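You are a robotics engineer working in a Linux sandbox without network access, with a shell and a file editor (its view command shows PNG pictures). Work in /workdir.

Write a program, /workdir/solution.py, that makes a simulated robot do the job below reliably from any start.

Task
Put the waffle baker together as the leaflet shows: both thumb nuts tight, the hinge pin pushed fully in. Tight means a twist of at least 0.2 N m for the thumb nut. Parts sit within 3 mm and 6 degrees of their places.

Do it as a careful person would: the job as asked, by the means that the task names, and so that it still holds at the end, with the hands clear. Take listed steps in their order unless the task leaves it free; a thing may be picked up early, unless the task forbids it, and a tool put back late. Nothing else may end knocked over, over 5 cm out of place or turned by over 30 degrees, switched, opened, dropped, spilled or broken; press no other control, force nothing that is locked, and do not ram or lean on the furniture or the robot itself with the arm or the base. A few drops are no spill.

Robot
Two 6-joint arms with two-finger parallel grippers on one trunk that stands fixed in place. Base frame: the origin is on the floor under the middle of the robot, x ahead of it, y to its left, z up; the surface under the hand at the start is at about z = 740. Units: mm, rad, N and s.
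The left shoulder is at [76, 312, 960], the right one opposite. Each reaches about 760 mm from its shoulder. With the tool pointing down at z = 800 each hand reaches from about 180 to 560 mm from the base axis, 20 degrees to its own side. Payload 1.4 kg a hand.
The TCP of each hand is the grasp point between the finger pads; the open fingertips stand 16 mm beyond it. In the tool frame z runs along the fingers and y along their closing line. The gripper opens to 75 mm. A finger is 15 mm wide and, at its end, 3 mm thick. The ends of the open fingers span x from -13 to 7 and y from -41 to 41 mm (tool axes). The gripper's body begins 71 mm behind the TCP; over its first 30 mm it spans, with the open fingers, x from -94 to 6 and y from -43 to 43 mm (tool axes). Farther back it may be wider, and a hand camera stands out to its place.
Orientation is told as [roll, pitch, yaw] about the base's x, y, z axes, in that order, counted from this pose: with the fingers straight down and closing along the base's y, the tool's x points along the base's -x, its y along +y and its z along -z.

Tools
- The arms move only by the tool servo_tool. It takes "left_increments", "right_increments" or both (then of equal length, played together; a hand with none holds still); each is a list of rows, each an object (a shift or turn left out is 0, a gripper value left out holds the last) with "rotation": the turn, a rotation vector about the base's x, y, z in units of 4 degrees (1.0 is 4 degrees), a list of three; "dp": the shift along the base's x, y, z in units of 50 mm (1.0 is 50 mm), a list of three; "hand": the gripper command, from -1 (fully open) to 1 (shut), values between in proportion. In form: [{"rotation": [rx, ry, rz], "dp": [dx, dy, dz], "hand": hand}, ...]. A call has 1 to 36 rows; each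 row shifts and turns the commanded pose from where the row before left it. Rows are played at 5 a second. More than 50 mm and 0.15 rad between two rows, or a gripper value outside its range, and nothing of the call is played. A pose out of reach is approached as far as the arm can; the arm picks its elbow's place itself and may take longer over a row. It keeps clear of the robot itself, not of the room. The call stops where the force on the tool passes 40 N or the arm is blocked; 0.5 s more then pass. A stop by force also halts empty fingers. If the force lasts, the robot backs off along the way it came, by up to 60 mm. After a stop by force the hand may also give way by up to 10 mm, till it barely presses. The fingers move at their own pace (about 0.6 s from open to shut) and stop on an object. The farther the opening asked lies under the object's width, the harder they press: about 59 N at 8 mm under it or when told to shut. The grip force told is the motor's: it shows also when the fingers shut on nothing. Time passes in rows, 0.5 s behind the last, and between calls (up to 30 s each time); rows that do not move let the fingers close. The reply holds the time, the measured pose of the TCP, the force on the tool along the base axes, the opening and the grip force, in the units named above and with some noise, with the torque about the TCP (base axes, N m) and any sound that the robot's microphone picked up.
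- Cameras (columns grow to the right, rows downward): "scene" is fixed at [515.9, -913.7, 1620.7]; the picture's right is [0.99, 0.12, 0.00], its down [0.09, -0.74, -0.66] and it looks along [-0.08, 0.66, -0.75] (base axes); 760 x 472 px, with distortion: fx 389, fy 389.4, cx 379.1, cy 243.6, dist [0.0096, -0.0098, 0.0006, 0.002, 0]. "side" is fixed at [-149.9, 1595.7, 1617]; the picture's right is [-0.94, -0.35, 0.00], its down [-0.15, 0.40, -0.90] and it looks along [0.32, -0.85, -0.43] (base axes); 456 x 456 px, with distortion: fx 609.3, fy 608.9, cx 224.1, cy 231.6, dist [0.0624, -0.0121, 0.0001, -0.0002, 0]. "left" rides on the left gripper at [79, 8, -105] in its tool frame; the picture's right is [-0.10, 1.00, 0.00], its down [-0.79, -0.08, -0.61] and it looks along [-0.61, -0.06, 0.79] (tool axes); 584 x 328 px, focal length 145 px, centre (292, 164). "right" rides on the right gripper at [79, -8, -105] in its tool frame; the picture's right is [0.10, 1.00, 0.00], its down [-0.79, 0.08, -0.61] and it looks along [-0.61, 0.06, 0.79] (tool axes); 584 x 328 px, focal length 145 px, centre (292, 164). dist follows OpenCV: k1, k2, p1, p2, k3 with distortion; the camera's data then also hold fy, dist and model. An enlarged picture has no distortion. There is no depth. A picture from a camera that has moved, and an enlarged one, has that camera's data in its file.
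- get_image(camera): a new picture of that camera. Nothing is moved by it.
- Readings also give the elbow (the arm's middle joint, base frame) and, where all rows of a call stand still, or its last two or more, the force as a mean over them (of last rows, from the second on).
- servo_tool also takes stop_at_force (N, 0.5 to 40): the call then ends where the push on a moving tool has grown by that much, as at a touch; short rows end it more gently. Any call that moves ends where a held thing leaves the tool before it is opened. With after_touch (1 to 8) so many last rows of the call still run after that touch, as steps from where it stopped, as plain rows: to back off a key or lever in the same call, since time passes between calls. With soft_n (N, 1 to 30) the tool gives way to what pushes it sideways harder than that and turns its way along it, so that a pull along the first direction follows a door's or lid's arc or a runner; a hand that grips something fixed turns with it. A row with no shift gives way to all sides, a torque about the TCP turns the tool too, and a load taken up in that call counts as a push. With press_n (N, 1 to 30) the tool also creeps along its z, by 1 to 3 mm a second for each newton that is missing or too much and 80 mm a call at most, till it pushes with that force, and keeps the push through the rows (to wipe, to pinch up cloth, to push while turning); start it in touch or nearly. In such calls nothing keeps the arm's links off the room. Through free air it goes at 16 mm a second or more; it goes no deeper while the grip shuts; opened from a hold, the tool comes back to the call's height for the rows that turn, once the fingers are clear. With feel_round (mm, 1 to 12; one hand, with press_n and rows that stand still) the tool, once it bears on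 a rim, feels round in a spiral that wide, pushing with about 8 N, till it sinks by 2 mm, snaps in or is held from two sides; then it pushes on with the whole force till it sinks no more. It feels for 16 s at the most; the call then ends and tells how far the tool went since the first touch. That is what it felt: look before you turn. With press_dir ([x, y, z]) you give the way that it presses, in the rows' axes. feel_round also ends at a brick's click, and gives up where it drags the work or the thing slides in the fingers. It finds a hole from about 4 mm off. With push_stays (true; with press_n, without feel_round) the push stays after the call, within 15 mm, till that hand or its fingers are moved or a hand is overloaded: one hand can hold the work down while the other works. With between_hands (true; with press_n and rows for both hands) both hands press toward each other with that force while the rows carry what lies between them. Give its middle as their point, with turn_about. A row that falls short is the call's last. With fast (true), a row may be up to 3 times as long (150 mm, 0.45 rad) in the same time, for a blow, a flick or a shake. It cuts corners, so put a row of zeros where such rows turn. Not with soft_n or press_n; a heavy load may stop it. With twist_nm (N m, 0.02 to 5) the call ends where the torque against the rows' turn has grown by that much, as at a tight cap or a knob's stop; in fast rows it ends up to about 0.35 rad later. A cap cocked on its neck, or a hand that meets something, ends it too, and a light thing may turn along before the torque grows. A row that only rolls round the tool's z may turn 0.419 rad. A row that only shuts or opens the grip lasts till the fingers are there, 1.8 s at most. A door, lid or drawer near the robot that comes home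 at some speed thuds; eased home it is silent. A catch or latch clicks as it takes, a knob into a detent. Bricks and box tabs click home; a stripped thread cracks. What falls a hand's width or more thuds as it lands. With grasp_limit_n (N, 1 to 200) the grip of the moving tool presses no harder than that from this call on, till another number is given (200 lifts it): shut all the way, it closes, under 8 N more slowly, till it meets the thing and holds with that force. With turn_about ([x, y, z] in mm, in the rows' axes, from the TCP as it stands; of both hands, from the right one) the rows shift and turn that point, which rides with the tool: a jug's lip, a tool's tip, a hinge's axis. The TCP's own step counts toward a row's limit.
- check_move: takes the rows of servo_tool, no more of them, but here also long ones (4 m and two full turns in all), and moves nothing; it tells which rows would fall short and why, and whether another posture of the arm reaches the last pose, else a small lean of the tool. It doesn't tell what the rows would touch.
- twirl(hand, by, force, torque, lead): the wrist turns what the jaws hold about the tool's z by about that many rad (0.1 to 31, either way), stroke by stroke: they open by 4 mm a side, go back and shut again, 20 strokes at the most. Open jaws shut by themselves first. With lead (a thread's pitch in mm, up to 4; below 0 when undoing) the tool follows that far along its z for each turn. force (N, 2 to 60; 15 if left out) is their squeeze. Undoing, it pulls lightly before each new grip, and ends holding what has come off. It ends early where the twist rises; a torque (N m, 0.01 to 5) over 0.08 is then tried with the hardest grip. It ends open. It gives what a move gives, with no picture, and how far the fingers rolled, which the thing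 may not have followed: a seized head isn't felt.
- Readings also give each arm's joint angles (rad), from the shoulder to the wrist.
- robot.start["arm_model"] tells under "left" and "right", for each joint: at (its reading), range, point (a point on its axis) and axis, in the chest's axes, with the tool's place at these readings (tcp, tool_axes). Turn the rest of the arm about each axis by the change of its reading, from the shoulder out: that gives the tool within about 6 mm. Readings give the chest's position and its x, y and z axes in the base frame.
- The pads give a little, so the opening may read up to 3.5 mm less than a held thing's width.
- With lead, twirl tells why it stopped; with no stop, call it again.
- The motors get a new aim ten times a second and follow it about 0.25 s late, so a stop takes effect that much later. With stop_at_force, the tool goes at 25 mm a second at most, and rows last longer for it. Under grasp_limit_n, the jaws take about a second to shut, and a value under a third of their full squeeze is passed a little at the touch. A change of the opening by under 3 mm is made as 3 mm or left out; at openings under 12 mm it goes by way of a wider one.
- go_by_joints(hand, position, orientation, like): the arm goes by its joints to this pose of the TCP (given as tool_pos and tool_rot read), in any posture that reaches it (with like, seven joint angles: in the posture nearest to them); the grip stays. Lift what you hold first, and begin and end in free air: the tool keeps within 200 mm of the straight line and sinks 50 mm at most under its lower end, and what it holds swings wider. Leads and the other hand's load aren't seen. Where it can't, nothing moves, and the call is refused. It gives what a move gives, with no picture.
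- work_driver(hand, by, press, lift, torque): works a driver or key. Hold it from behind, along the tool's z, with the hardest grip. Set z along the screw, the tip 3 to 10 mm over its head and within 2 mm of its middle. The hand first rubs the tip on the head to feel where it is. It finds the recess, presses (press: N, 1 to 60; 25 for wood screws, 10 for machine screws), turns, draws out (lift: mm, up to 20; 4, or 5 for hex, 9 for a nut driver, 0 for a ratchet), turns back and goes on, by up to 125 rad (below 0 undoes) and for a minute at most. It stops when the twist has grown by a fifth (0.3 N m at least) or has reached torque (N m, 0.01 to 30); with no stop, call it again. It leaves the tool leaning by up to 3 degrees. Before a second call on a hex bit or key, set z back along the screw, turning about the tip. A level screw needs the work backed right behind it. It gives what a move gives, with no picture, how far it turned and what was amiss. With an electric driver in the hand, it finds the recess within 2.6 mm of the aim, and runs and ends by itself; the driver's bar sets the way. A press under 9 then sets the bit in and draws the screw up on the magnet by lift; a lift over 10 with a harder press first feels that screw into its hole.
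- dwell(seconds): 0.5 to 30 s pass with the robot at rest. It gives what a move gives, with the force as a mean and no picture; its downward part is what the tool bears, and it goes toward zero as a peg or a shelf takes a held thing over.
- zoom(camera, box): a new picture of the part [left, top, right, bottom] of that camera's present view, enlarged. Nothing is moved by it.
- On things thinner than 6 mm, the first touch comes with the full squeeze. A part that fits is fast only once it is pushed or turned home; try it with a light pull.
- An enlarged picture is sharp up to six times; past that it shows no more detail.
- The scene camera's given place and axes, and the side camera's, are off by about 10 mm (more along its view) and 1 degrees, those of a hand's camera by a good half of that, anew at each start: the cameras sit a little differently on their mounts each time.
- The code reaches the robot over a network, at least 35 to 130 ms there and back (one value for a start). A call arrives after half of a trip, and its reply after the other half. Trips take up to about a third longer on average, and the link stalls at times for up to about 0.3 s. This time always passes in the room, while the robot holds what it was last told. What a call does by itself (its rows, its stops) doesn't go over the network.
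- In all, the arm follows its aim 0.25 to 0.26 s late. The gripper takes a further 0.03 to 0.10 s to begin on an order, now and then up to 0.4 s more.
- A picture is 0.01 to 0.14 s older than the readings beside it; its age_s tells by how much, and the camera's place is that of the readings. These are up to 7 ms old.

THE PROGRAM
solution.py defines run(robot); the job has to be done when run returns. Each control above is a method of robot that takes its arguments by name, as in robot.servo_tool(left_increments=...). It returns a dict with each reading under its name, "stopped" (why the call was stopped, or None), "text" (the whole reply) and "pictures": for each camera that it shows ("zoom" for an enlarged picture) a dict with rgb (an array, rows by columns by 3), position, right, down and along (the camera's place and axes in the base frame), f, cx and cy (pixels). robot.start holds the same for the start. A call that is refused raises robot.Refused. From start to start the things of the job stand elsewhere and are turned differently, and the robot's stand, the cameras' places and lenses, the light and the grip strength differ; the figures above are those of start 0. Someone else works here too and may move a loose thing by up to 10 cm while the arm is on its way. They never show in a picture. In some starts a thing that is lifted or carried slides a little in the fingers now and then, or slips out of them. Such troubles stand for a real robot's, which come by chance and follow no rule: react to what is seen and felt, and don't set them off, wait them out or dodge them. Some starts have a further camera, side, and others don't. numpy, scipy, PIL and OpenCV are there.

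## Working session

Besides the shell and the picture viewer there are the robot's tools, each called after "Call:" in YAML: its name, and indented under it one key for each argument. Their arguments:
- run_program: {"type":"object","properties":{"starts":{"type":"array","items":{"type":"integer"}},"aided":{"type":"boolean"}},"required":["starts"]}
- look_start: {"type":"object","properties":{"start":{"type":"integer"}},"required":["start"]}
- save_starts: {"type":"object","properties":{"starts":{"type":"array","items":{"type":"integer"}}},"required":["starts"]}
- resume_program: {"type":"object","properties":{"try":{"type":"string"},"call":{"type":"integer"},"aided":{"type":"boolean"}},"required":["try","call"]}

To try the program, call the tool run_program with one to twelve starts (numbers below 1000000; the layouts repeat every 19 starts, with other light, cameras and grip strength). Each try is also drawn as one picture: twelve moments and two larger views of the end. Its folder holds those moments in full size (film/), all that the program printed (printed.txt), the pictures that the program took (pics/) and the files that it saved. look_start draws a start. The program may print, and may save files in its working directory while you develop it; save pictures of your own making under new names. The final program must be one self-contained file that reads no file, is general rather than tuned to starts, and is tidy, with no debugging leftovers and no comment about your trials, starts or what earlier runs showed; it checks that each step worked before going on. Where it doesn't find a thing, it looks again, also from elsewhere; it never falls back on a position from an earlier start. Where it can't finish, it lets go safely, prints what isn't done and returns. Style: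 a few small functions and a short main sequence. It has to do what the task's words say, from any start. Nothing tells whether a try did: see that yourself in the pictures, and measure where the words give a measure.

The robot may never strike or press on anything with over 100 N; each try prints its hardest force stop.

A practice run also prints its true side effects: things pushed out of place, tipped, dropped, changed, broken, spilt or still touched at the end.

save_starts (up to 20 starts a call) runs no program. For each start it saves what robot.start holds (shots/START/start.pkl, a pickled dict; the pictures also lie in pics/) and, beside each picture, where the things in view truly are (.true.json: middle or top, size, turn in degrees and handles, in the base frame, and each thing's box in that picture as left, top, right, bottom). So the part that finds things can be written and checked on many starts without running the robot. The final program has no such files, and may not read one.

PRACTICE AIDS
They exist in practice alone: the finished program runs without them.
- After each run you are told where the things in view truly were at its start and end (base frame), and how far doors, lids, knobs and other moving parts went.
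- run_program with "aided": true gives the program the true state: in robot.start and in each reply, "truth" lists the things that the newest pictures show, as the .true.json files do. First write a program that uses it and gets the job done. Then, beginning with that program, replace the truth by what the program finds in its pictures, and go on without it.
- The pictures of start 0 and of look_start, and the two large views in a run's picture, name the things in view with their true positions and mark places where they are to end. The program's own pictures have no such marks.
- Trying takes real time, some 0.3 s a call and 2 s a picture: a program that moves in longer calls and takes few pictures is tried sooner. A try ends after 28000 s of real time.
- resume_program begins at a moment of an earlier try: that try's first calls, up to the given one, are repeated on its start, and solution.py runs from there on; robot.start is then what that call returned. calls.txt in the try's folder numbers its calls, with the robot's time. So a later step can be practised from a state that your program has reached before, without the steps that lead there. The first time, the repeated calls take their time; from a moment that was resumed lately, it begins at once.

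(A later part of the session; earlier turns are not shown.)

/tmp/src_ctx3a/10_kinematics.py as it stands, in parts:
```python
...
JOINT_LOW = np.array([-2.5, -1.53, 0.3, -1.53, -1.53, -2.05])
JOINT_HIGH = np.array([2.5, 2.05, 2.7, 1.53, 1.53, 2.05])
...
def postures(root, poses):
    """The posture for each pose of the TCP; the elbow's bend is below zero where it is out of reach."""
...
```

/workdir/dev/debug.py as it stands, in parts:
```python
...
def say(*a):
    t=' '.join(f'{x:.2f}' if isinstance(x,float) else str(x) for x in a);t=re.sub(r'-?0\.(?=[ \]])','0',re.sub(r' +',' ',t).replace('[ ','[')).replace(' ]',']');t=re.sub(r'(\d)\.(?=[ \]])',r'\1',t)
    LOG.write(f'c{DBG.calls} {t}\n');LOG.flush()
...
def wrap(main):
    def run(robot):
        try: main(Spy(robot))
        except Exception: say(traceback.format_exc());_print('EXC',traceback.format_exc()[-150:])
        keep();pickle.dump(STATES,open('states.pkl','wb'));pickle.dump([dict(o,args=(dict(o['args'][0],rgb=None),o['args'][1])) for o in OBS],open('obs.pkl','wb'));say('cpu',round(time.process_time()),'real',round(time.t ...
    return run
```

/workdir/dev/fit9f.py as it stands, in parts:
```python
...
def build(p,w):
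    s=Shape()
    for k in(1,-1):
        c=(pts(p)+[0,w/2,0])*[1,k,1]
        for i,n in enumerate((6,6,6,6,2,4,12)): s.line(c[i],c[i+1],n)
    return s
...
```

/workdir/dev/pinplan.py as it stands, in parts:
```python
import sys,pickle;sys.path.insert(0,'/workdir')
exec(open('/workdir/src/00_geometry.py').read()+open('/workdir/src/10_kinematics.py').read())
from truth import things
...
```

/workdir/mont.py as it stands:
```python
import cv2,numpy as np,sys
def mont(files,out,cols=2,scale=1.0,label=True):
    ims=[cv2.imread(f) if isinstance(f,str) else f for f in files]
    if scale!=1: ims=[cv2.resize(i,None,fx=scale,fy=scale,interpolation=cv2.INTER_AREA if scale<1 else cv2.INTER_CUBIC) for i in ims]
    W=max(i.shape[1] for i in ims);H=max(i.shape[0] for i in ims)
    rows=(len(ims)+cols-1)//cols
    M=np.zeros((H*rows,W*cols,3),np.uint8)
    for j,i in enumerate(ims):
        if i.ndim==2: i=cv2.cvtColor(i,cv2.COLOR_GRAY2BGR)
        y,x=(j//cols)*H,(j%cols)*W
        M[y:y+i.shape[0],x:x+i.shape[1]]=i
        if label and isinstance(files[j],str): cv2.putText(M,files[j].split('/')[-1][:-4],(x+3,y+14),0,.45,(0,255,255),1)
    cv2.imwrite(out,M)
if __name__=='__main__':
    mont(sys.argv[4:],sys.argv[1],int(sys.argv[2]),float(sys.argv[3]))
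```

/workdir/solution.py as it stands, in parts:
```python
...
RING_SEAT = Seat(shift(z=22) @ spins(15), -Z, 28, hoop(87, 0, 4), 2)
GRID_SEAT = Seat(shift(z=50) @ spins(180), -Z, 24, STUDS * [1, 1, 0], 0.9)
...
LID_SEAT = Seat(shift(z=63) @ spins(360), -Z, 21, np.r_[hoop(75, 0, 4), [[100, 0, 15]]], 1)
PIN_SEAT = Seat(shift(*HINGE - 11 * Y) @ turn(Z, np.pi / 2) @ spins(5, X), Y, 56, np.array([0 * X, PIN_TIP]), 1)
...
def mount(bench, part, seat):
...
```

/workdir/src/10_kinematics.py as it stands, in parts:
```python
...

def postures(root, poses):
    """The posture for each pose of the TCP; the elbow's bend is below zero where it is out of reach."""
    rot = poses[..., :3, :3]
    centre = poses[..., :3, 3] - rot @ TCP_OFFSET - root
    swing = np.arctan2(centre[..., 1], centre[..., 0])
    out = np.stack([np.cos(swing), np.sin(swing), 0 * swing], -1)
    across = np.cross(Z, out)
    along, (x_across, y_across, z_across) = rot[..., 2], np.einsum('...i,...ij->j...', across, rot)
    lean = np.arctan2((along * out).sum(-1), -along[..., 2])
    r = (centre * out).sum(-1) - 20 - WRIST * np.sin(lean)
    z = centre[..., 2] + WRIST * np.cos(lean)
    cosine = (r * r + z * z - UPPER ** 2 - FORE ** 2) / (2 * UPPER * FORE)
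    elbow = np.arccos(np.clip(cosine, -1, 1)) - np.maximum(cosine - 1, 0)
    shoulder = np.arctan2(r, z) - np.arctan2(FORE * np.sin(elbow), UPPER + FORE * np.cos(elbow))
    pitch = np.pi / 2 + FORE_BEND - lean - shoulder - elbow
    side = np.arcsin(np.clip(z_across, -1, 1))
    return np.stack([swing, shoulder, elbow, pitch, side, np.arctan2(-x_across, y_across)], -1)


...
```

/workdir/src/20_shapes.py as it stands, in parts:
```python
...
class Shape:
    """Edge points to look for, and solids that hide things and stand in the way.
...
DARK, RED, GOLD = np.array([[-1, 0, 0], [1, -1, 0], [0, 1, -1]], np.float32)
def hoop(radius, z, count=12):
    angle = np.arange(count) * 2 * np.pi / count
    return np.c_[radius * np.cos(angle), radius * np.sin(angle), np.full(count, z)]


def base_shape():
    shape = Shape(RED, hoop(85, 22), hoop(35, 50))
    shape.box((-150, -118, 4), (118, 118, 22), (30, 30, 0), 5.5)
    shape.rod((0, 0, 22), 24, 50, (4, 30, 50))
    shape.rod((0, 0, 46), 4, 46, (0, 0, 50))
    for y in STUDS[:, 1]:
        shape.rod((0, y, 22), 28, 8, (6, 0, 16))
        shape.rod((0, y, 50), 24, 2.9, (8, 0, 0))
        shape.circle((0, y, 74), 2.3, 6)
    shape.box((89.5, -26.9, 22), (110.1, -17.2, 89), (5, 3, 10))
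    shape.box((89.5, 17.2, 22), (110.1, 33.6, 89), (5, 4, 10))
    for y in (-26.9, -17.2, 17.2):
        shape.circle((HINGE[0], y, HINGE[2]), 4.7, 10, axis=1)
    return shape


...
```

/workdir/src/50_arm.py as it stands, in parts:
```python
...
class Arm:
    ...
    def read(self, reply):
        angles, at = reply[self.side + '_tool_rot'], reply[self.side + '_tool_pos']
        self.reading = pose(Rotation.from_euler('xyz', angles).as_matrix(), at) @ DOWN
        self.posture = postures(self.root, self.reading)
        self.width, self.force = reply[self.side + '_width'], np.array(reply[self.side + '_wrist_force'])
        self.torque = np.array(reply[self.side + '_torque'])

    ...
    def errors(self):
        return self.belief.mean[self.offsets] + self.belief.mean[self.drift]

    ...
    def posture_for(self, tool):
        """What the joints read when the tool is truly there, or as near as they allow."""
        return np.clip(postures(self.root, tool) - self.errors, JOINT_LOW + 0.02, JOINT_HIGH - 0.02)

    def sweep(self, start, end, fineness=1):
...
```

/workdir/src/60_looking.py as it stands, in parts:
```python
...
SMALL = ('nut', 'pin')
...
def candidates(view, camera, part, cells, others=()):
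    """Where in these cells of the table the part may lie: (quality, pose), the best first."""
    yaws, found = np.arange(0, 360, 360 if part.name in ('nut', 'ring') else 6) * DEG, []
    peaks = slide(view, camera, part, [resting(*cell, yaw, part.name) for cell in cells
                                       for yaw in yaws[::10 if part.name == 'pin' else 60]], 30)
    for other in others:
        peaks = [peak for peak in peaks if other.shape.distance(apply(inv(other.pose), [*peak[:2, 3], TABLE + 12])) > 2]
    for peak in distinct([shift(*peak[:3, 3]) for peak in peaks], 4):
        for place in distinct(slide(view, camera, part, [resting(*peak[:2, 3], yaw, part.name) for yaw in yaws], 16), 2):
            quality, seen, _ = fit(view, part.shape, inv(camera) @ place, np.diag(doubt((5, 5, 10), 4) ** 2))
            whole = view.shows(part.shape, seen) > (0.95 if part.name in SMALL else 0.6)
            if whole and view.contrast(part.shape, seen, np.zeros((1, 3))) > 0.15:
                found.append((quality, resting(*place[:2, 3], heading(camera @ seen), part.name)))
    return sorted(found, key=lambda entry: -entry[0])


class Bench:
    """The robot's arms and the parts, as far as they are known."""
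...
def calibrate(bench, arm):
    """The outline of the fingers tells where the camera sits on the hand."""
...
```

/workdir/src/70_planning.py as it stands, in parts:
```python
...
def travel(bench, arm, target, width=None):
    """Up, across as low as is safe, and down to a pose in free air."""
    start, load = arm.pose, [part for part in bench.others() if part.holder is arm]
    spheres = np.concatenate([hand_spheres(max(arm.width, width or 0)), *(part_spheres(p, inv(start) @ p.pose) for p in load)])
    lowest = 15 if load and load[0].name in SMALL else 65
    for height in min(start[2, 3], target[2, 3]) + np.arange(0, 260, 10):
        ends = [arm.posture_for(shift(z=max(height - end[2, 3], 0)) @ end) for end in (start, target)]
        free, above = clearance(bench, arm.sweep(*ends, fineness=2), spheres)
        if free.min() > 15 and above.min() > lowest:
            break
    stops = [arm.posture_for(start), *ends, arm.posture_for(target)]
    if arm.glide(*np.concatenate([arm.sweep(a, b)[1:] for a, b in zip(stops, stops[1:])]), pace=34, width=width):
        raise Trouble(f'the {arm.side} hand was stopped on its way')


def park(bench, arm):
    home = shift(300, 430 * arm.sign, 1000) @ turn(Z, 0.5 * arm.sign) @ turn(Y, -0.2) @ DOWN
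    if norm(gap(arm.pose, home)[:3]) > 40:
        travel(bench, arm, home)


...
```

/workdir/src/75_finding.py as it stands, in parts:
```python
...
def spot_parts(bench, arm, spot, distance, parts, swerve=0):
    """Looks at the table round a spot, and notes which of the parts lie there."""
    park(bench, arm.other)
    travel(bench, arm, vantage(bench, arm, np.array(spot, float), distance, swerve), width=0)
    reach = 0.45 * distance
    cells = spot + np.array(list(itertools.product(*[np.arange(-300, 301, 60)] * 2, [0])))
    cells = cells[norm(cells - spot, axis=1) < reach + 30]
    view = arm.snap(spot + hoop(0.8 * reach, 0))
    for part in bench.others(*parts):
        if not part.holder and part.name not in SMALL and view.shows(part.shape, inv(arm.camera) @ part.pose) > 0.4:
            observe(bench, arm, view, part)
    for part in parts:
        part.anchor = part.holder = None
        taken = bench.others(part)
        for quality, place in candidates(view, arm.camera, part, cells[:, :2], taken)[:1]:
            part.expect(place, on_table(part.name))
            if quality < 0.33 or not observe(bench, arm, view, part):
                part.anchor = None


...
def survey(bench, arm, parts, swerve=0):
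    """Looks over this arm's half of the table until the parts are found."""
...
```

View /workdir/runs/024_start0/film.png

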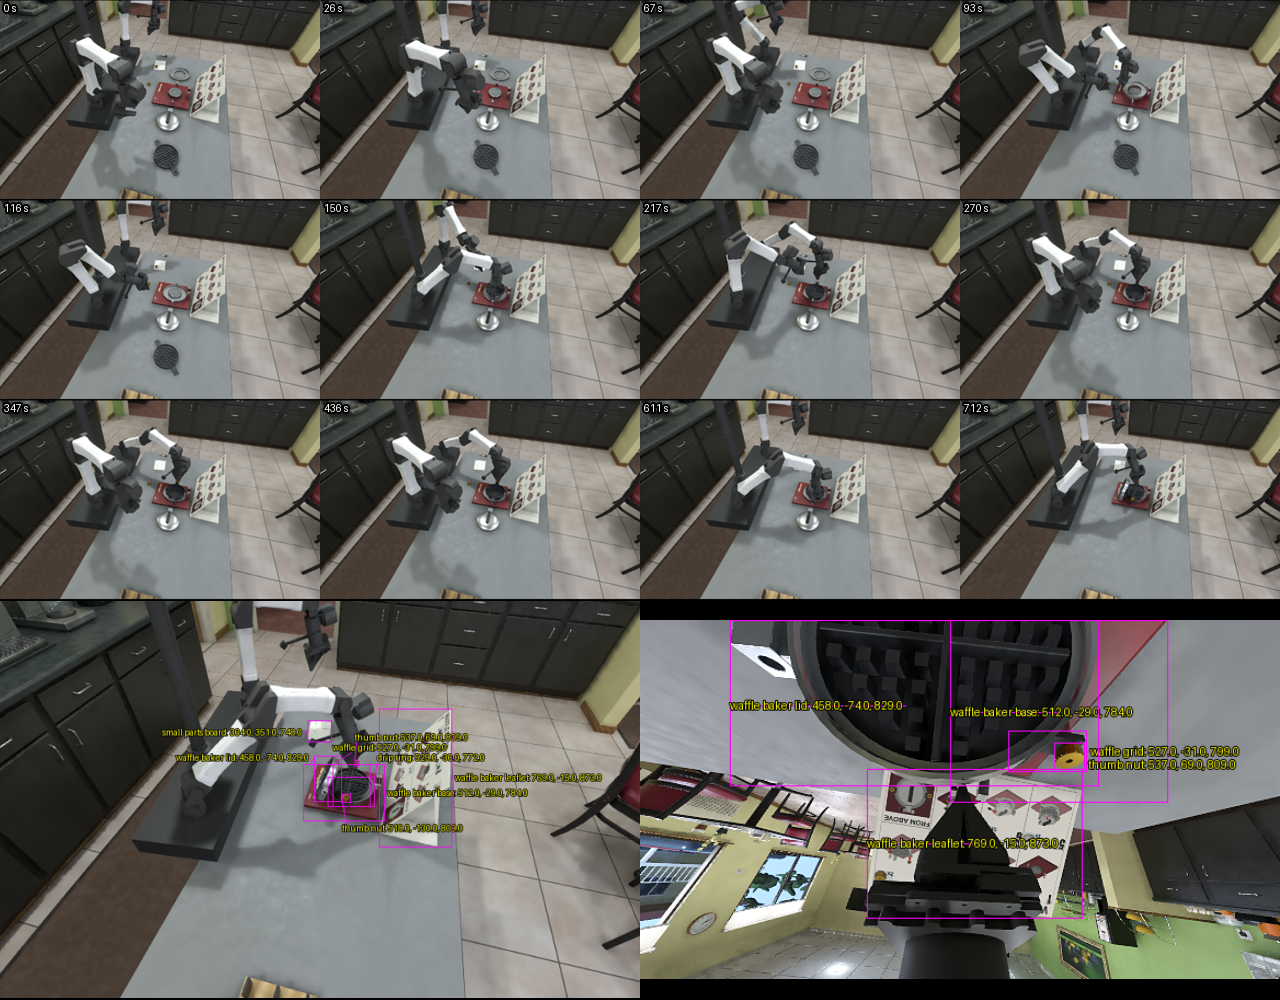

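```bash
cd /workdir && python3 mont.py v/m.png 3 0.8 runs/024_start1/o005.jpg runs/024_start1/o006.jpg runs/024_start1/o011.jpg runs/024_start1/o012.jpg runs/024_start1/o017.jpg runs/024_start4/o049.jpg runs/024_start4/o050.jpg runs/024_start6/o023.jpg runs/024_start0/o174.jpg; grep -n -B12 -A3 'o50 ' runs/024_start4/log.txt | cut -c1-200;  grep -n -B6 -A3 'o50 ' runs/024_start0/log.txt | cut -c1-200
```

```text
86-c84 o44 r ring* q0.47 n152 inn [0.1 0.3 0.2 0.1 -0.1 -0.2] at [0.6 0.7 22.4 0.1 0.1 -105] err [7 -9.2 0.4] tilt 0
87-c84 INS 9 d 0.36 miss 0.93 pressed 0.91 [-0.6 -0.4 3.5]
88-c87 o45 l ring q0.45 n223 inn [-1.6 1.3 0.4 0 0.2 0] at [1.3 2.3 22.9 -0.1 0.2 -105] err [6.8 -7.7 1] tilt 0
89-c87 o45 l base q0.46 n219 inn [0.8 1.5 0.4 0 0 0.2] at [556.4 -0.8 740.1 -0.1 0.1 -2.3] err [6.5 -9.1 0.6] tilt 0
90-c88 o46 r ring q0.52 n186 inn [0.3 0.5 -0.6 0.1 0 0] at [0.7 0.6 22.2 0 0.1 -105] err [6.2 -9.3 0.3] tilt 0
91-c88 o46 r base q0.48 n165 inn [-0.1 -0.1 0.2 0 0 0] at [556.4 -0.8 740.1 -0.1 0.1 -2.3] err [6.5 -9.1 0.6] tilt 0
92-c88 MOUNTED ring 0.21 0.93
93-c88 ROUTE grid right [22 0 27.4 0 -30 180]
94-c91 o47 r grid q0.61 n480 inn [2.1 1.6 0.4 0.7 -0.1 -0.2] at [-89.2 -444.7 -0.4 0.1 0.1 161.8] err [-1.1 -8.1 0.1] tilt 0
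95-c94 o48 r grid q0.58 n445 inn [0 -0.4 0.3 0.2 0 0.1] at [-89.4 -444.7 -0.3 0.1 0.1 161.8] err [-0.9 -8 0.1] tilt 0
96-c100 o49 r grid* q0.56 n386 inn [0.2 0 0.5 0.2 0.3 0] at [-98.2 -441.4 19.1 0.3 -1.5 161.9] err [-0.3 -7.5 1.5] tilt 2
97-c100 HELD 3.50 [-0.3 0.1 -0.8 0 -0.3 -0.1]
98:c103 o50 r grid* WIDE q0.55 n395 inn [1.2 -0.2 -2.7 -0.7 -3.5 0.2] at [-83.8 -67.2 75 14.5 -21.4 178.8] err [10.8 -1.9 3.4] tilt 27
99-c104 STOP stopped in row 2 (right hand): the arm was blocked; the commanded pose is now the measured one
100-c104 TEXT stops so far: 1 ['stopped', 'text', 'clock', 'stops so far', 'stopped in row 2 (right hand)', 'truth', 'pictures']
101-c104 Traceback (most recent call last):
88-c86 MOUNTED ring 0.09 0.66
89-c86 ROUTE grid right [0 22 27.4 0 -30 -90]
90-c89 o47 r grid q0.53 n412 inn [-3.2 -2 3.5 -0.4 0.6 0] at [31 -487.3 -0.2 -0.1 0.1 42.5] err [4.4 1.4 0.1] tilt 0
91-c91 o48 r grid q0.53 n380 inn [-0.8 -0.4 0.6 0 0.2 0] at [31 -487.5 -0.2 -0.1 0.1 42.4] err [4.6 1.4 0.1] tilt 0
92-c97 o49 r grid* q0.53 n349 inn [-0.2 -0.3 0.7 -0.2 0 0] at [23.1 -485.3 17.4 1.4 0.9 42.6] err [5.2 0.2 2.7] tilt 2
93-c97 HELD 3.20 [-0.3 -0.4 0.1 0 0 -0.1]
94:c99 o50 r grid* WIDE q0.53 n352 inn [0.1 0 -1.9 1.3 -0.1 0.1] at [-2.3 -3.2 84 2.2 -0.4 179.9] err [4.2 6.2 5] tilt 3
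95-c101 o51 r base q0.40 n178 inn [0.8 2.1 3.6 0.5 -0.1 0.1] at [530.9 -25.7 740 0 0.1 -4.8] err [3.1 4.7 0.6] tilt 0
96-c101 o51 r ring q0.39 n108 inn [0.4 -0.2 0.7 0.1 0.1 0] at [0.5 0.4 22.2 0 0 -30.1] err [3.5 4.7 0.2] tilt 0
97-c102 o52 l base q0.33 n197 inn [4.1 -1.8 2.7 -0.2 -0.2 0.3] at [531.1 -26.2 740 -0.1 0.1 -4.8] err [3.3 4.2 0.6] tilt 0
```

View /workdir/v/m.png

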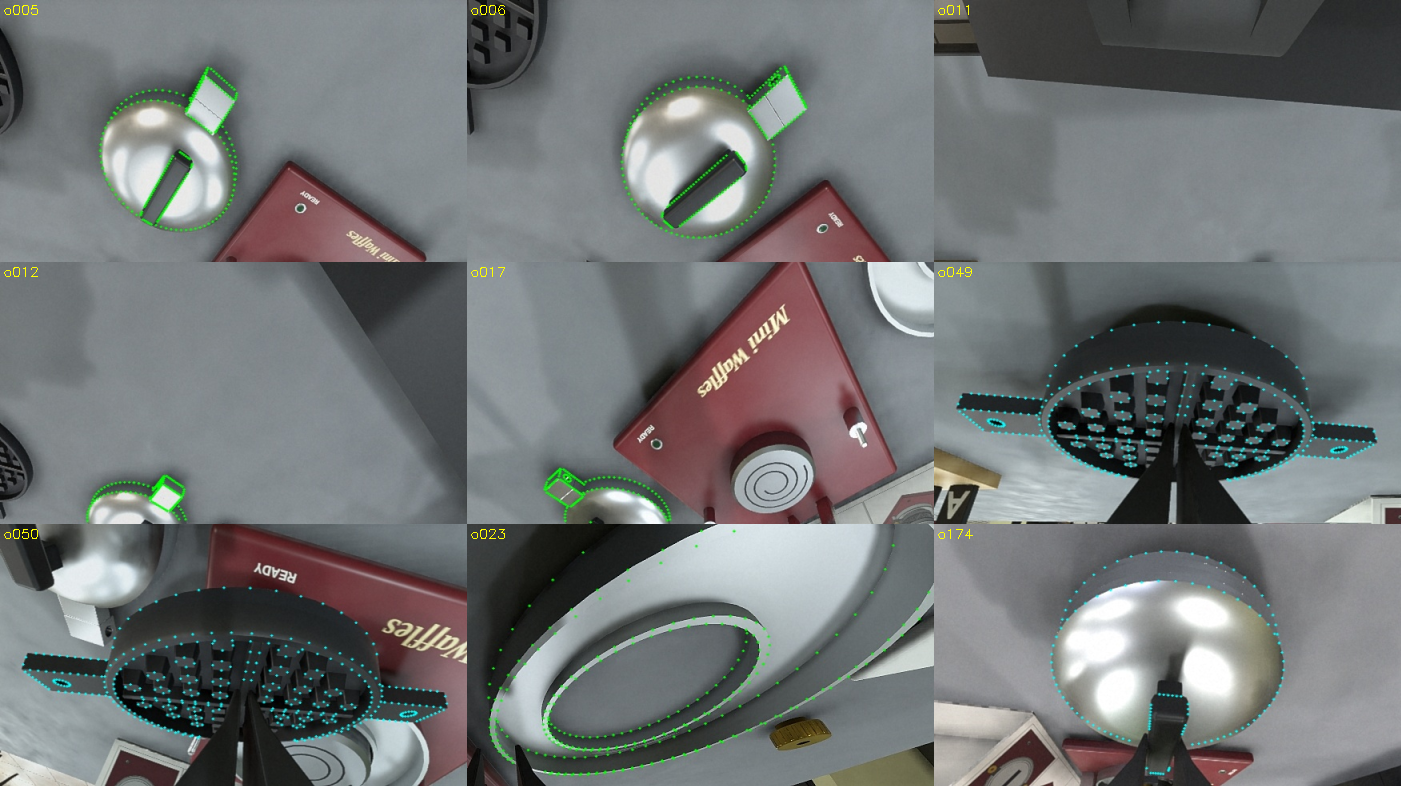

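```bash
cd /workdir && cat truth.py | head -30; python3 truth.py | cut -c1-260; cat dev/load.py; cat dev/plan.py; cat dev/mkstate.py
```

```text
import json,glob,pickle
def things(s):
    out={}
    for f in glob.glob(f'/workdir/shots/{s}/pics/*.true.json'):
        for t in json.load(open(f))['things']:
            out[(t['name'],tuple(t['centre']))]=t
    return list(out.values())
if __name__=='__main__':
  for s in range(19):
    st=pickle.load(open(f'shots/{s}/start.pkl','rb'))
    print('==',s,list(st['pictures']),st['pictures']['scene']['position'],st['chest position'],st['left_tool_pos'],st['right_tool_pos'])
    T=things(s)
    main=['waffle baker base','drip ring','waffle grid','waffle baker lid','hinge pin','thumb nut','small parts board']
    for n in main:
        for t in T:
            if t['name']==n: print('  ',n[-10:],[int(a) for a in t['centre']],[int(a) for a in t['size']],int(t['yaw']),t['tilt'] or '')
    print('   other',{t['name'] for t in T if t['name'] not in main})
== 0 ['scene', 'right', 'left', 'side'] [ 515.9 -913.7 1620.7] [-0.1, 0.0, 960.1] [243.1, 481.3, 990.9] [275.7, -439.3, 1013.4]
   baker base [512, -29, 784] [236, 268, 89] -96 
   drip ring [553, 239, 750] [174, 174, 20] 163 
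   affle grid [515, -516, 749] [226, 140, 18] 127 
    baker lid [503, -263, 770] [150, 182, 61] -5 
   hinge pin [375, 512, 747] [78, 17, 17] -6 5
   thumb nut [311, 72, 749] [26, 26, 19] 34 
   thumb nut [339, 303, 757] [26, 26, 19] 85 
   arts board [364, 351, 748] [150, 100, 16] -88 
   other {'letter l tile', 'letter f tile', 'letter a tile'}
== 1 ['scene', 'right', 'left', 'side'] [  87.6 -221.2 1893.1] [0.2, 0.1, 959.9] [195.0, 522.6, 967.9] [303.2, -386.6, 961.6]
   baker base [562, 92, 784] [236, 268, 89] -84 
   drip ring [468, 320, 750] [174, 174, 20] -81 
   affle grid [576, -355, 749] [226, 140, 18] 23 
    baker lid [521, -133, 770] [150, 182, 61] 91 
   hinge pin [534, 486, 747] [78, 17, 17] 115 5
   thumb nut [451, 492, 757] [26, 26, 19] -172 
   thumb nut [299, 570, 749] [26, 26, 19] 100 
   arts board [401, 502, 748] [150, 100, 16] -86 
   other {'letter l tile', 'letter h tile', 'letter f tile'}
== 2 ['scene', 'right', 'left', 'side'] [1247.   894.  1685.6] [-0.1, 0.0, 960.0] [323.2, 227.7, 967.7] [270.9, -39.6, 967.9]
   baker base [501, 76, 784] [236, 268, 89] -89 
   drip ring [471, 313, 750] [174, 174, 20] -89 
   affle grid [666, -379, 749] [226, 140, 18] 93 
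    baker lid [547, -153, 770] [150, 182, 61] -93 
   hinge pin [430, 504, 755] [78, 17, 17] -82 5
   thumb nut [199, 314, 749] [26, 26, 19] -15 
   thumb nut [593, 228, 749] [26, 26, 19] -3 
   arts board [449, 503, 748] [150, 100, 16] -98 
   other set()
== 3 ['scene', 'right', 'left', 'side'] [ 124.5 -948.5 1734.1] [-0.0, 0.0, 960.0] [306.6, 249.5, 992.4] [289.2, -424.2, 967.7]
   baker base [536, 68, 784] [236, 268, 89] -80 
   drip ring [385, 305, 750] [174, 174, 20] -84 
   affle grid [495, -383, 749] [226, 140, 18] -177 
    baker lid [453, -169, 770] [150, 182, 61] -88 
   hinge pin [502, 498, 747] [78, 17, 17] 22 45
   thumb nut [527, 240, 749] [26, 26, 19] 180 
   thumb nut [654, 265, 749] [26, 26, 19] 78 
   arts board [422, 516, 748] [150, 100, 16] -107 
   other {'letter l tile', 'letter a tile', 'letter f tile', 'tile holder', 'letter m tile', 'letter h tile'}
== 4 ['scene', 'right', 'left', 'side'] [-152.2 -741.7 1971.2] [-0.2, -0.1, 959.8] [361.1, 278.3, 968.2] [289.9, -419.3, 991.4]
   baker base [534, 9, 784] [236, 268, 89] -91 
   drip ring [386, 254, 750] [174, 174, 20] -8 
   affle grid [451, -433, 749] [226, 140, 18] -110 
    baker lid [415, -207, 770] [150, 182, 61] -91 
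   hinge pin [430, 487, 747] [78, 17, 17] 96 5
   thumb nut [341, 506, 749] [26, 26, 19] 21 
   thumb nut [351, 383, 749] [26, 26, 19] -165 
   arts board [496, 492, 748] [150, 100, 16] -95 
   other {'letter l tile', 'letter h tile', 'letter f tile', 'letter a tile'}
== 5 ['scene', 'right', 'left', 'side'] [-311.3 -665.3 1981.5] [-0.1, 0.0, 959.8] [288.0, 420.6, 966.5] [288.1, -169.4, 994.3]
   baker base [507, -148, 784] [236, 268, 89] -97 
   drip ring [532, 79, 750] [174, 174, 20] -99 
   affle grid [363, -572, 749] [226, 140, 18] -169 
    baker lid [478, -359, 770] [150, 182, 61] -97 
   hinge pin [601, 252, 747] [78, 17, 17] -92 5
   thumb nut [320, 114, 749] [26, 26, 19] 23 
   thumb nut [347, 181, 749] [26, 26, 19] 8 
   arts board [504, 290, 748] [150, 100, 16] -96 
   other set()
== 6 ['scene', 'right', 'left', 'side'] [  46.5  750.8 1898.3] [-0.1, 0.1, 960.0] [312.7, 118.5, 967.7] [253.8, -472.1, 966.8]
   baker base [521, -85, 784] [236, 268, 89] -94 
   drip ring [487, 142, 750] [174, 174, 20] -93 
   affle grid [421, -554, 749] [226, 140, 18] 160 
    baker lid [437, -314, 770] [150, 182, 61] 89 
   hinge pin [407, 357, 747] [78, 17, 17] -102 5
   thumb nut [283, 258, 749] [26, 26, 19] 17 
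   thumb nut [580, 275, 749] [26, 26, 19] -72 
   arts board [473, 337, 748] [150, 100, 16] -93 
   other {'letter l tile', 'letter f tile'}
== 7 ['scene', 'right', 'left', 'side'] [  82.3 -497.4 1667.1] [0.1, -0.2, 959.9] [333.4, 212.5, 967.7] [292.0, -414.0, 966.3]
   baker base [528, 38, 784] [236, 268, 89] -99 
   drip ring [500, 276, 750] [174, 174, 20] -96 
   affle grid [420, -373, 749] [226, 140, 18] 177 
    baker lid [474, -189, 770] [150, 182, 61] -95 
   hinge pin [397, 416, 747] [78, 17, 17] -176 5
   thumb nut [285, 314, 749] [26, 26, 19] -68 
   thumb nut [638, 445, 749] [26, 26, 19] 152 
   arts board [500, 467, 748] [150, 100, 16] -95 
   other {'letter e tile', 'letter l tile', 'letter a tile', 'letter f tile', 'tile holder', 'letter m tile', 'letter h tile'}
== 8 ['scene', 'right', 'left', 'side'] [  57.6 1128.4 1840.7] [0.1, 0.2, 960.1] [212.6, 510.8, 968.4] [272.4, -18.4, 968.1]
   baker base [527, 68, 784] [236, 268, 89] -95 
   drip ring [520, 316, 750] [174, 174, 20] -96 
   affle grid [577, -454, 749] [226, 140, 18] -166 
    baker lid [434, -173, 770] [150, 182, 61] -76 
   hinge pin [436, 527, 747] [78, 17, 17] -111 5
   thumb nut [675, 468, 749] [26, 26, 19] 106 
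   thumb nut [301, 439, 749] [26, 26, 19] 167 
   arts board [531, 506, 748] [150, 100, 16] -97 
   other set()
== 9 ['scene', 'right', 'left', 'side'] [-385.1  761.5 1745.6] [-0.1, 0.1, 960.0] [290.9, 415.1, 1009.8] [283.1, -175.9, 1028.4]
   baker base [507, -142, 784] [236, 268, 89] -105 
   drip ring [511, 97, 750] [174, 174, 20] -96 
   affle grid [504, -612, 749] [226, 140, 18] 171 
    baker lid [418, -377, 770] [150, 182, 61] -92 
   hinge pin [517, 337, 747] [78, 17, 17] -34 5
   thumb nut [649, 172, 749] [26, 26, 19] -88 
   thumb nut [274, 53, 749] [26, 26, 19] -130 
   arts board [433, 320, 748] [150, 100, 16] -91 
   other set()
== 10 ['scene', 'right', 'left', 'side'] [  58.4 -942.5 1457.6] [0.2, 0.1, 959.8] [307.7, 129.8, 999.1] [302.0, -141.6, 968.0]
   baker base [490, -80, 784] [236, 268, 89] -94 
   drip ring [492, 148, 750] [174, 174, 20] -96 
   affle grid [384, -556, 749] [226, 140, 18] -29 
    baker lid [461, -330, 770] [150, 182, 61] -79 
   hinge pin [401, 420, 753] [78, 17, 17] 11 11
   thumb nut [289, 97, 749] [26, 26, 19] 177 
   thumb nut [644, 124, 749] [26, 26, 19] -162 
   arts board [432, 360, 748] [150, 100, 16] -106 
   other set()
== 11 ['scene', 'right', 'left', 'side'] [1206.7  -98.7 1557.6] [0.1, -0.0, 959.9] [305.7, 251.7, 967.7] [296.2, -403.3, 965.0]
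   baker base [503, 35, 784] [236, 268, 89] -89 
   drip ring [421, 274, 750] [174, 174, 20] -78 
   affle grid [452, -448, 749] [226, 140, 18] 72 
    baker lid [486, -211, 770] [150, 182, 61] -88 
   hinge pin [266, 541, 747] [78, 17, 17] -42 5
   thumb nut [363, 554, 757] [26, 26, 19] -105 
   thumb nut [624, 502, 749] [26, 26, 19] -80 
   arts board [358, 488, 748] [150, 100, 16] -84 
   other {'letter l tile', 'letter a tile', 'letter f tile', 'tile holder', 'letter m tile', 'letter h tile'}
== 12 ['scene', 'right', 'left', 'side'] [ 832.1  627.6 1790.8] [-0.0, 0.1, 960.1] [353.7, 232.4, 967.8] [266.5, -59.4, 967.7]
   baker base [517, 33, 784] [236, 268, 89] -95 
   drip ring [555, 295, 750] [174, 174, 20] -91 
   affle grid [551, -504, 749] [226, 140, 18] 137 
    baker lid [570, -242, 770] [150, 182, 61] -72 
   hinge pin [587, 604, 748] [78, 17, 17] -82 25
   thumb nut [338, 482, 749] [26, 26, 19] -119 
   thumb nut [317, 212, 749] [26, 26, 19] -132 
   arts board [547, 515, 748] [150, 100, 16] -96 
   other set()
== 13 ['scene', 'right', 'left', 'side'] [-162.9 -818.1 1903.3] [-0.0, -0.1, 960.0] [357.2, 299.3, 967.9] [304.9, -381.1, 965.5]
   baker base [540, 107, 784] [236, 268, 89] -81 
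   drip ring [370, 328, 750] [174, 174, 20] -170 
   affle grid [559, -398, 749] [226, 140, 18] 131 
    baker lid [537, -123, 770] [150, 182, 61] 102 
   hinge pin [303, 590, 747] [78, 17, 17] -28 5
   thumb nut [288, 461, 749] [26, 26, 19] 143 
   thumb nut [656, 590, 749] [26, 26, 19] -18 
   arts board [423, 526, 748] [150, 100, 16] -84 
   other {'letter l tile', 'letter f tile'}
== 14 ['scene', 'right', 'left', 'side'] [  29.4  878.5 1938.2] [-0.0, 0.1, 959.9] [341.3, 199.3, 967.9] [290.0, -417.0, 966.3]
   baker base [578, 28, 784] [236, 268, 89] -84 
   drip ring [589, 276, 750] [174, 174, 20] -179 
   affle grid [527, -441, 749] [226, 140, 18] -13 
    baker lid [511, -210, 770] [150, 182, 61] -95 
   hinge pin [369, 399, 747] [78, 17, 17] 165 5
   thumb nut [367, 321, 749] [26, 26, 19] 180 
   thumb nut [240, 462, 749] [26, 26, 19] 169 
   arts board [464, 459, 748] [150, 100, 16] -86 
   other {'letter l tile', 'letter f tile'}
== 15 ['scene', 'right', 'left', 'side'] [ 212.6  564.6 1748. ] [0.1, -0.1, 960.0] [271.9, 449.7, 966.7] [249.4, -474.2, 967.1]
   baker base [590, -26, 784] [236, 268, 89] -87 
   drip ring [534, 213, 750] [174, 174, 20] -92 
   affle grid [427, -489, 749] [226, 140, 18] -126 
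    baker lid [562, -266, 770] [150, 182, 61] -93 
   hinge pin [539, 346, 747] [78, 17, 17] -137 90
   thumb nut [651, 504, 749] [26, 26, 19] -135 
   thumb nut [410, 33, 749] [26, 26, 19] 138 
   arts board [451, 403, 748] [150, 100, 16] -91 
   other {'letter l tile', 'letter f tile'}
== 16 ['scene', 'right', 'left', 'side'] [  35.4 -701.6 1618.1] [-0.0, -0.1, 960.0] [320.3, 309.8, 993.4] [301.4, -390.5, 965.2]
   baker base [567, 96, 784] [236, 268, 89] -90 
   drip ring [504, 326, 750] [174, 174, 20] -88 
   affle grid [575, -422, 749] [226, 140, 18] -63 
    baker lid [525, -146, 770] [150, 182, 61] -83 
   hinge pin [331, 579, 747] [78, 17, 17] 70 90
   thumb nut [664, 328, 749] [26, 26, 19] 88 
   thumb nut [389, 464, 757] [26, 26, 19] -94 
   arts board [383, 523, 748] [150, 100, 16] -114 
   other {'letter l tile', 'letter f tile'}
== 17 ['scene', 'right', 'left', 'side'] [-161.6 1468.  1811.3] [-0.0, 0.2, 959.8] [315.2, 236.8, 1023.3] [289.6, -423.0, 967.6]
   baker base [546, 23, 784] [236, 268, 89] -100 
   drip ring [595, 260, 750] [174, 174, 20] -97 
   affle grid [480, -447, 749] [226, 140, 18] -25 
    baker lid [520, -200, 770] [150, 182, 61] -97 
   hinge pin [479, 532, 747] [78, 17, 17] 123 5
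   thumb nut [443, 442, 749] [26, 26, 19] -99 
   thumb nut [417, 339, 749] [26, 26, 19] 139 
   arts board [565, 455, 748] [150, 100, 16] -97 
   other {'letter l tile', 'letter a tile', 'letter f tile', 'tile holder', 'letter m tile', 'letter h tile'}
== 18 ['scene', 'right', 'left', 'side'] [ 229.9 -374.9 1905.5] [-0.0, -0.0, 960.0] [298.2, 149.1, 968.1] [263.2, -456.4, 1013.4]
   baker base [508, -19, 784] [236, 268, 89] -86 
   drip ring [434, 203, 750] [174, 174, 20] -85 
   affle grid [532, -507, 749] [226, 140, 18] -56 
    baker lid [442, -260, 770] [150, 182, 61] -79 
   hinge pin [290, 219, 747] [78, 17, 17] 70 5
   thumb nut [286, 121, 749] [26, 26, 19] 35 
   thumb nut [560, 363, 749] [26, 26, 19] -104 
   arts board [393, 394, 748] [150, 100, 16] -85 
   other {'letter l tile'}
import glob,sys,pickle,time
sys.path.insert(0,'/workdir');sys.path.insert(0,'/workdir/dev')
for _f in sorted(glob.glob('/workdir/src/*.py')): exec(compile(open(_f).read(),_f,'exec'))
from mont import mont
from truth import things
np.set_printoptions(precision=2,suppress=True,linewidth=170)
def camT(pic):
    U,_,Vt=np.linalg.svd(np.c_[pic['right'],pic['down'],pic['along']]);return pose(U@Vt,pic['position'])
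def draw(view,shape,place,others=(),img=None,col=(0,255,0)):
    P,n=view.edges(shape,place,others)
    im=np.ascontiguousarray(view.rgb[:,:,::-1]) if img is None else img
    for p in view.pixels(apply(place,P)): cv2.circle(im,tuple(np.round(p*16).astype(int)),14,col,-1,cv2.LINE_AA,4)
    return im
def shapefit(build,par,views,places,args=None,fixed=(),spreads=None,guesses=None,reaches=(5,4,3,3,2.5,2,2,2),lam=.3,per=1):
    """joint fit of shape parameters and poses; `per` consecutive views share a pose"""
    par=dict(par);keys=[k for k in par if k not in fixed];places=[places[i//per*per] for i in range(len(places))];K=len(keys)
    for R in reaches:
        H=np.eye(K)*lam;b=np.zeros(K);back=[];res=[]
        for i0 in range(0,len(views),per):
            T=places[i0];S=inv(spreads[i0]) if spreads else np.diag([.01]*3+[30]*3);t=log(inv(guesses[i0])@T) if guesses else np.zeros(6)
            A=S.copy();B=0;g=-S@t
            for i in range(i0,i0+per):
                v=views[i];a=(args[i],) if args else ()
                sh=build(par,*a);eye=inv(T)[:3,3];Pall=sh.outline(eye)[0];P,n=v.edges(sh,T)
                idx=[np.flatnonzero((Pall==p).all(1))[0] for p in P]
                d,ok=v.offsets(v.pixels(apply(T,P)),n,R);J=v.leverage(T,P,n)
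                Jp=np.array([((build({**par,k:par[k]+.01},*a).outline(eye)[0][idx]-P)*J[:,:3]).sum(1)/.01 for k in keys]).T
                w=ok/(1+(d/(R*.6))**2)**2;res+=list(d[ok])
                A+=J.T@(J*w[:,None]);B=B+J.T@(Jp*w[:,None]);g=g+J.T@(w*d);H+=Jp.T@(Jp*w[:,None]);b+=Jp.T@(w*d)
            A=inv(A);H-=B.T@A@B;b-=B.T@A@g;back+=[(A,B,g)]*per
        x=np.linalg.solve(H,b)
        for k,e in zip(keys,x): par[k]+=e
        places=[T@exp(A@(g-B@x)) for T,(A,B,g) in zip(places,back)]
    print({k:round(float(v),2) for k,v in par.items()},'res',np.median(np.abs(res)).round(2),'sd',np.sqrt(np.diag(inv(H))))
    return par,places
# offline route planning on the true layouts
exec(open('/workdir/dev/load.py').read())
np.set_printoptions(precision=0)
def e6(T): return np.r_[T[:3,3],Rotation.from_matrix(T[:3,:3]).as_euler('xyz',degrees=True)].round().astype(int).tolist()
NAMES={'waffle baker base':'base','drip ring':'ring','waffle grid':'grid','waffle baker lid':'lid','hinge pin':'pin','thumb nut':'nut','small parts board':'board'}
MID=dict(base=(-16,0,44.5),ring=(0,0,10),grid=(0,0,9),lid=(16,0,30.5),pin=(28,0,0),nut=(0,0,9.5),board=(0,0,8))
YAW=dict(base=90,grid=90,lid=90,pin=180)
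def setup(l):
    class R: start=pickle.load(open(f'/workdir/shots/{l}/start.pkl','rb'))
    b=Bench(R)
    for t in things(l):
        n=NAMES.get(t['name'])
        if n:
            p=[p for p in b.parts if p.name==n and not p.known][0]
            p.expect(shift(*t['centre'])@turn(Z,(t['yaw']+YAW.get(n,0))*DEG)@turn(Y,5*DEG*(n=='pin'))@shift(*-np.array(MID[n])),doubt(1,1))
    return b
def lean(T): return int(round(np.arccos(-T[2,2])/DEG*np.sign(T[2,0]*-1 or 1)))
if __name__=='__main__':
  for l in map(int,sys.argv[1:]) if sys.argv[1:] else range(19):
    b=setup(l);out=[];t0=time.time();nuts=sorted(b.nuts,key=lambda n:-n.pose[1,3])
    for p,seat in zip([b.ring,b.grid,*nuts,b.lid,b.pin],[RING_SEAT,GRID_SEAT,*NUT_SEATS,LID_SEAT,PIN_SEAT]):
        s=p.name+':'
        for k in range(4):
            try: r=Route(b,p,seat)
            except Trouble as e: s+='FAIL';p.expect(b.base.pose@seat.goals[0],doubt(1,1),b.base);break
            a=r.arm;a.posture=postures(a.root,p.pose@r.grasp);c=r.lying(a,r.grasp[None],r.grasps,p.pose[None])[0,0]
            goal,stop=r.next_place();s+=f"{a.side[0].upper()}{lean(r.grasp)}{'s' if r.grasps.thickness==7 else ''}({c:.1f})"
            if goal is None: p.expect(stop,doubt(1,1));s+=f'>{e6(stop)[0]},{e6(stop)[1]}>'
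            else:
                s+=f'({r.seating(a,r.grasp[None],r.grasps).min():.1f})';p.expect(b.base.pose@goal,doubt(1,1),b.base);break
        if p.name=='nut': a,T=widest_stroke(b,p,seat);s+=f'[{a.side[0]}{lean(T[0])} {7*len(T)-7}]'
        out.append(s)
    print(l,' '.join(out),f'{time.time()-t0:.0f}s',flush=True)
import pickle,sys,base64,zlib
S=pickle.load(open(f'/workdir/runs/{sys.argv[1]}/states.pkl','rb'));c=int(sys.argv[2])
open('/workdir/dev/state.py','w').write(f"""
import base64,zlib
def resumed(robot):
    robot.start=dict(robot.start,pictures={{k:robot.get_image(camera=k)['pictures'][k] for k in('left','right')}})
    robot.start.update({{k:v for k,v in robot.dwell(seconds=.5).items() if k!='pictures'}})
    DBG.calls={c}+3
    b=Bench(robot);restore(b,pickle.loads(zlib.decompress(base64.b64decode({base64.b64encode(zlib.compress(pickle.dumps(S[c])))!r}))));return b
""")
```

```bash
cd /workdir && python3 - <<'E'
import re
def sub(f,a,b):
    s=open(f).read();assert s.count(a)==1,(f,a,s.count(a));open(f,'w').write(s.replace(a,b))
sub('src/10_kinematics.py','''def postures(root, poses):
    """The posture for each pose of the TCP; the elbow's bend is below zero where it is out of reach."""''','''def postures(root, poses, least_bend=-np.inf):
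    """The posture for each pose of the TCP. Where that is out of reach, the elbow's bend sinks below zero if it may."""''')
sub('src/10_kinematics.py','''    elbow = np.arccos(np.clip(cosine, -1, 1)) - np.maximum(cosine - 1, 0)
''','''    elbow = np.maximum(np.arccos(np.clip(cosine, -1, 1)) - np.maximum(cosine - 1, 0), least_bend)
''')
sub('src/50_arm.py','''        return np.clip(postures(self.root, tool) - self.errors, JOINT_LOW + 0.02, JOINT_HIGH - 0.02)
''','''        low, high = JOINT_LOW + 0.02, JOINT_HIGH - 0.02
        return np.clip(postures(self.root, tool, low[2] + self.errors[2]) - self.errors, low, high)
''')
sub('src/70_planning.py','''    lowest = 15 if load and load[0].name in SMALL else 65
''','''    lowest = 65 if not load else 15 if load[0].name in SMALL else 110
''')
sub('src/70_planning.py','free.min() > 15 and','free.min() > 22 and')
sub('src/70_planning.py','''    stops = [arm.posture_for(start), *ends, arm.posture_for(target)]
''','''    sag = postures(arm.root, arm.aim) - arm.posture
    stops = sag + [arm.posture_for(start), *ends, arm.posture_for(target)]
''')
sub('src/75_finding.py','hoop(0.8 * reach, 0)','hoop(reach * (1.4 if bench.base in parts else 0.8), 0)')
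sub('src/60_looking.py',"yaws[::10 if part.name == 'pin' else 60]","yaws[::{'pin': 10, 'board': 15}.get(part.name, 60)]")
sub('src/20_shapes.py',"Shape(RED, hoop(85, 22), hoop(35, 50))","Shape(RED, hoop(105, 22) * [0.15, 1, 1] - 125 * X, hoop(35, 50))")
E
cat > build.sh <<'E'
#!/bin/sh
# ./build.sh            -> final program (say lines stripped);  ./build.sh dev/tN.py -> with debug hooks and a test main
cd /workdir
if [ -z "$1" ]; then cat src/*.py | grep -v '^ *say(' > solution.py; else cat src/*.py dev/debug.py "$@" > solution.py; fi
python3 -m py_compile solution.py && wc -l solution.py
E
cat > dev/t9.py <<'E'

def main(robot):
    b=Bench(robot)
    for arm in b.arms: park(b,arm);calibrate(b,arm)
    survey(b,b.right,[b.base])
    survey(b,b.right,[b.lid,b.grid])
    survey(b,b.left,[b.ring,b.board,*b.nuts,b.pin])
    say('FOUND',[p.name for p in b.parts if p.known])
    mount(b,b.ring,RING_SEAT);mount(b,b.grid,GRID_SEAT)
    mount(b,b.lid,LID_SEAT);mount(b,b.pin,PIN_SEAT)
    for arm in b.arms: park(b,arm)
run=wrap(main)
E
./build.sh dev/t9.py
```

```text
1292 solution.py
```

Call:
run_program:
  starts: [0,1,4]
  aided: true

```text
start 0: the program ran to its end; ended at 94 s after 57 calls; force stops 0; side effects: none; picture: runs/025_start0/film.png
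truly, at the start (base frame, mm): waffle baker base middle [512.0, -29.0, 784.0], turned -96.0 degrees; drip ring middle [553.0, 239.0, 750.0], turned 163.0 degrees; waffle grid middle [515.0, -516.0, 749.0], turned 127.0 degrees; waffle baker lid middle [503.0, -263.0, 770.0], turned -5.0 degrees; hinge pin middle [375.0, 512.0, 747.0], turned -6.0 degrees; thumb nut middle [311.0, 72.0, 749.0], turned 34.0 degrees; thumb nut middle [339.0, 303.0, 757.0], turned 85.0 degrees; small parts board middle [364.0, 351.0, 748.0], turned -88.0 degrees; letter l tile middle [341.0, -742.0, 775.0], turned -96.0 degrees; letter f tile middle [410.0, -750.0, 775.0], turned -96.0 degrees; letter l tile middle [335.0, -798.0, 775.0], turned -96.0 degrees; letter a tile middle [480.0, -757.0, 775.0], turned -96.0 degrees
truly, at the end (base frame, mm): waffle baker base middle [512.0, -29.0, 784.0], turned -96.0 degrees; drip ring middle [549.0, 239.0, 750.0], turned 163.0 degrees; waffle grid middle [515.0, -516.0, 749.0], turned 127.0 degrees; waffle baker lid middle [503.0, -263.0, 770.0], turned -5.0 degrees; hinge pin middle [375.0, 512.0, 747.0], turned -6.0 degrees; thumb nut middle [311.0, 72.0, 749.0], turned 34.0 degrees; thumb nut middle [339.0, 303.0, 757.0], turned 85.0 degrees; small parts board middle [364.0, 351.0, 748.0], turned -88.0 degrees; waffle baker leaflet middle [769.0, -15.0, 873.0], turned -98.0 degrees; letter l tile middle [341.0, -742.0, 775.0], turned -96.0 degrees; letter f tile middle [410.0, -750.0, 775.0], turned -96.0 degrees; letter l tile middle [335.0, -798.0, 775.0], turned -96.0 degrees; letter a tile middle [480.0, -757.0, 775.0], turned -96.0 degrees; letter h tile middle [405.0, -805.0, 775.0], turned -96.0 degrees
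EXC ^^^^^^^^^^^
  File "solution.py", line 1066, in check_hold
    raise Trouble(f'the {part.name} has slipped')
<run_path>.Trouble: the ring has slipped

start 1: the program ran to its end; ended at 90 s after 57 calls; force stops 0; side effects: none; picture: runs/025_start1/film.png
truly, at the start (base frame, mm): waffle baker base middle [562.0, 92.0, 784.0], turned -84.0 degrees; drip ring middle [468.0, 320.0, 750.0], turned -81.0 degrees; waffle grid middle [576.0, -355.0, 749.0], turned 23.0 degrees; waffle baker lid middle [521.0, -133.0, 770.0], turned 91.0 degrees; hinge pin middle [534.0, 486.0, 747.0], turned 115.0 degrees; thumb nut middle [451.0, 492.0, 757.0], turned -172.0 degrees; thumb nut middle [299.0, 570.0, 749.0], turned 100.0 degrees; small parts board middle [401.0, 502.0, 748.0], turned -86.0 degrees; letter l tile middle [493.0, -645.0, 775.0], turned -86.0 degrees; letter f tile middle [563.0, -639.0, 775.0], turned -86.0 degrees; letter l tile middle [498.0, -701.0, 775.0], turned -86.0 degrees; letter h tile middle [567.0, -695.0, 775.0], turned -86.0 degrees
truly, at the end (base frame, mm): waffle baker base middle [562.0, 92.0, 784.0], turned -84.0 degrees; drip ring middle [468.0, 320.0, 750.0], turned -81.0 degrees; waffle grid middle [576.0, -355.0, 749.0], turned 23.0 degrees; waffle baker lid middle [521.0, -133.0, 770.0], turned 91.0 degrees; hinge pin middle [534.0, 486.0, 747.0], turned 115.0 degrees; thumb nut middle [451.0, 492.0, 757.0], turned -172.0 degrees; thumb nut middle [299.0, 570.0, 749.0], turned 100.0 degrees; small parts board middle [401.0, 502.0, 748.0], turned -86.0 degrees; letter l tile middle [493.0, -645.0, 775.0], turned -86.0 degrees; letter f tile middle [563.0, -639.0, 775.0], turned -86.0 degrees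; letter l tile middle [498.0, -701.0, 775.0], turned -86.0 degrees; letter h tile middle [567.0, -695.0, 775.0], turned -86.0 degrees; letter a tile middle [633.0, -634.0, 775.0], turned -86.0 degrees; letter m tile middle [502.0, -756.0, 775.0], turned -86.0 degrees; tile holder middle [567.0, -695.0, 749.0], turned -86.0 degrees
EXC ~~~~~~~~~~~
ValueError: matmul: Input operand 0 does not have enough dimensions (has 0, gufunc core with signature (n?,k),(k,m?)->(n?,m?) requires 1)

start 4: the program ran to its end; ended at 322 s after 274 calls; force stops 0; side effects: none; picture: runs/025_start4/film.png
truly, at the start (base frame, mm): waffle baker base middle [534.0, 9.0, 784.0], turned -91.0 degrees; drip ring middle [386.0, 254.0, 750.0], turned -8.0 degrees; waffle grid middle [451.0, -433.0, 749.0], turned -110.0 degrees; waffle baker lid middle [415.0, -207.0, 770.0], turned -91.0 degrees; hinge pin middle [430.0, 487.0, 747.0], turned 96.0 degrees; thumb nut middle [341.0, 506.0, 749.0], turned 21.0 degrees; thumb nut middle [351.0, 383.0, 749.0], turned -165.0 degrees; small parts board middle [496.0, 492.0, 748.0], turned -95.0 degrees; letter l tile middle [397.0, -704.0, 775.0], turned -92.0 degrees; letter f tile middle [467.0, -706.0, 775.0], turned -92.0 degrees; letter l tile middle [396.0, -760.0, 775.0], turned -92.0 degrees; letter a tile middle [537.0, -709.0, 775.0], turned -92.0 degrees; letter h tile middle [466.0, -762.0, 775.0], turned -92.0 degrees
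truly, at the end (base frame, mm): waffle baker base middle [534.0, 9.0, 784.0], turned -91.0 degrees; drip ring middle [550.0, 8.0, 772.0], turned -115.0 degrees; waffle grid middle [551.0, 8.0, 799.0], turned -91.0 degrees; waffle baker lid middle [566.0, 8.0, 833.0], turned -91.0 degrees; hinge pin middle [646.0, -3.0, 817.0], turned -91.0 degrees; thumb nut middle [341.0, 506.0, 749.0], turned 21.0 degrees; thumb nut middle [351.0, 383.0, 749.0], turned -165.0 degrees; small parts board middle [496.0, 492.0, 748.0], turned -95.0 degrees; letter l tile middle [397.0, -704.0, 775.0], turned -92.0 degrees; letter f tile middle [467.0, -706.0, 775.0], turned -92.0 degrees; letter l tile middle [396.0, -760.0, 775.0], turned -92.0 degrees; letter a tile middle [537.0, -709.0, 775.0], turned -92.0 degrees; letter h tile middle [466.0, -762.0, 775.0], turned -92.0 degrees
```

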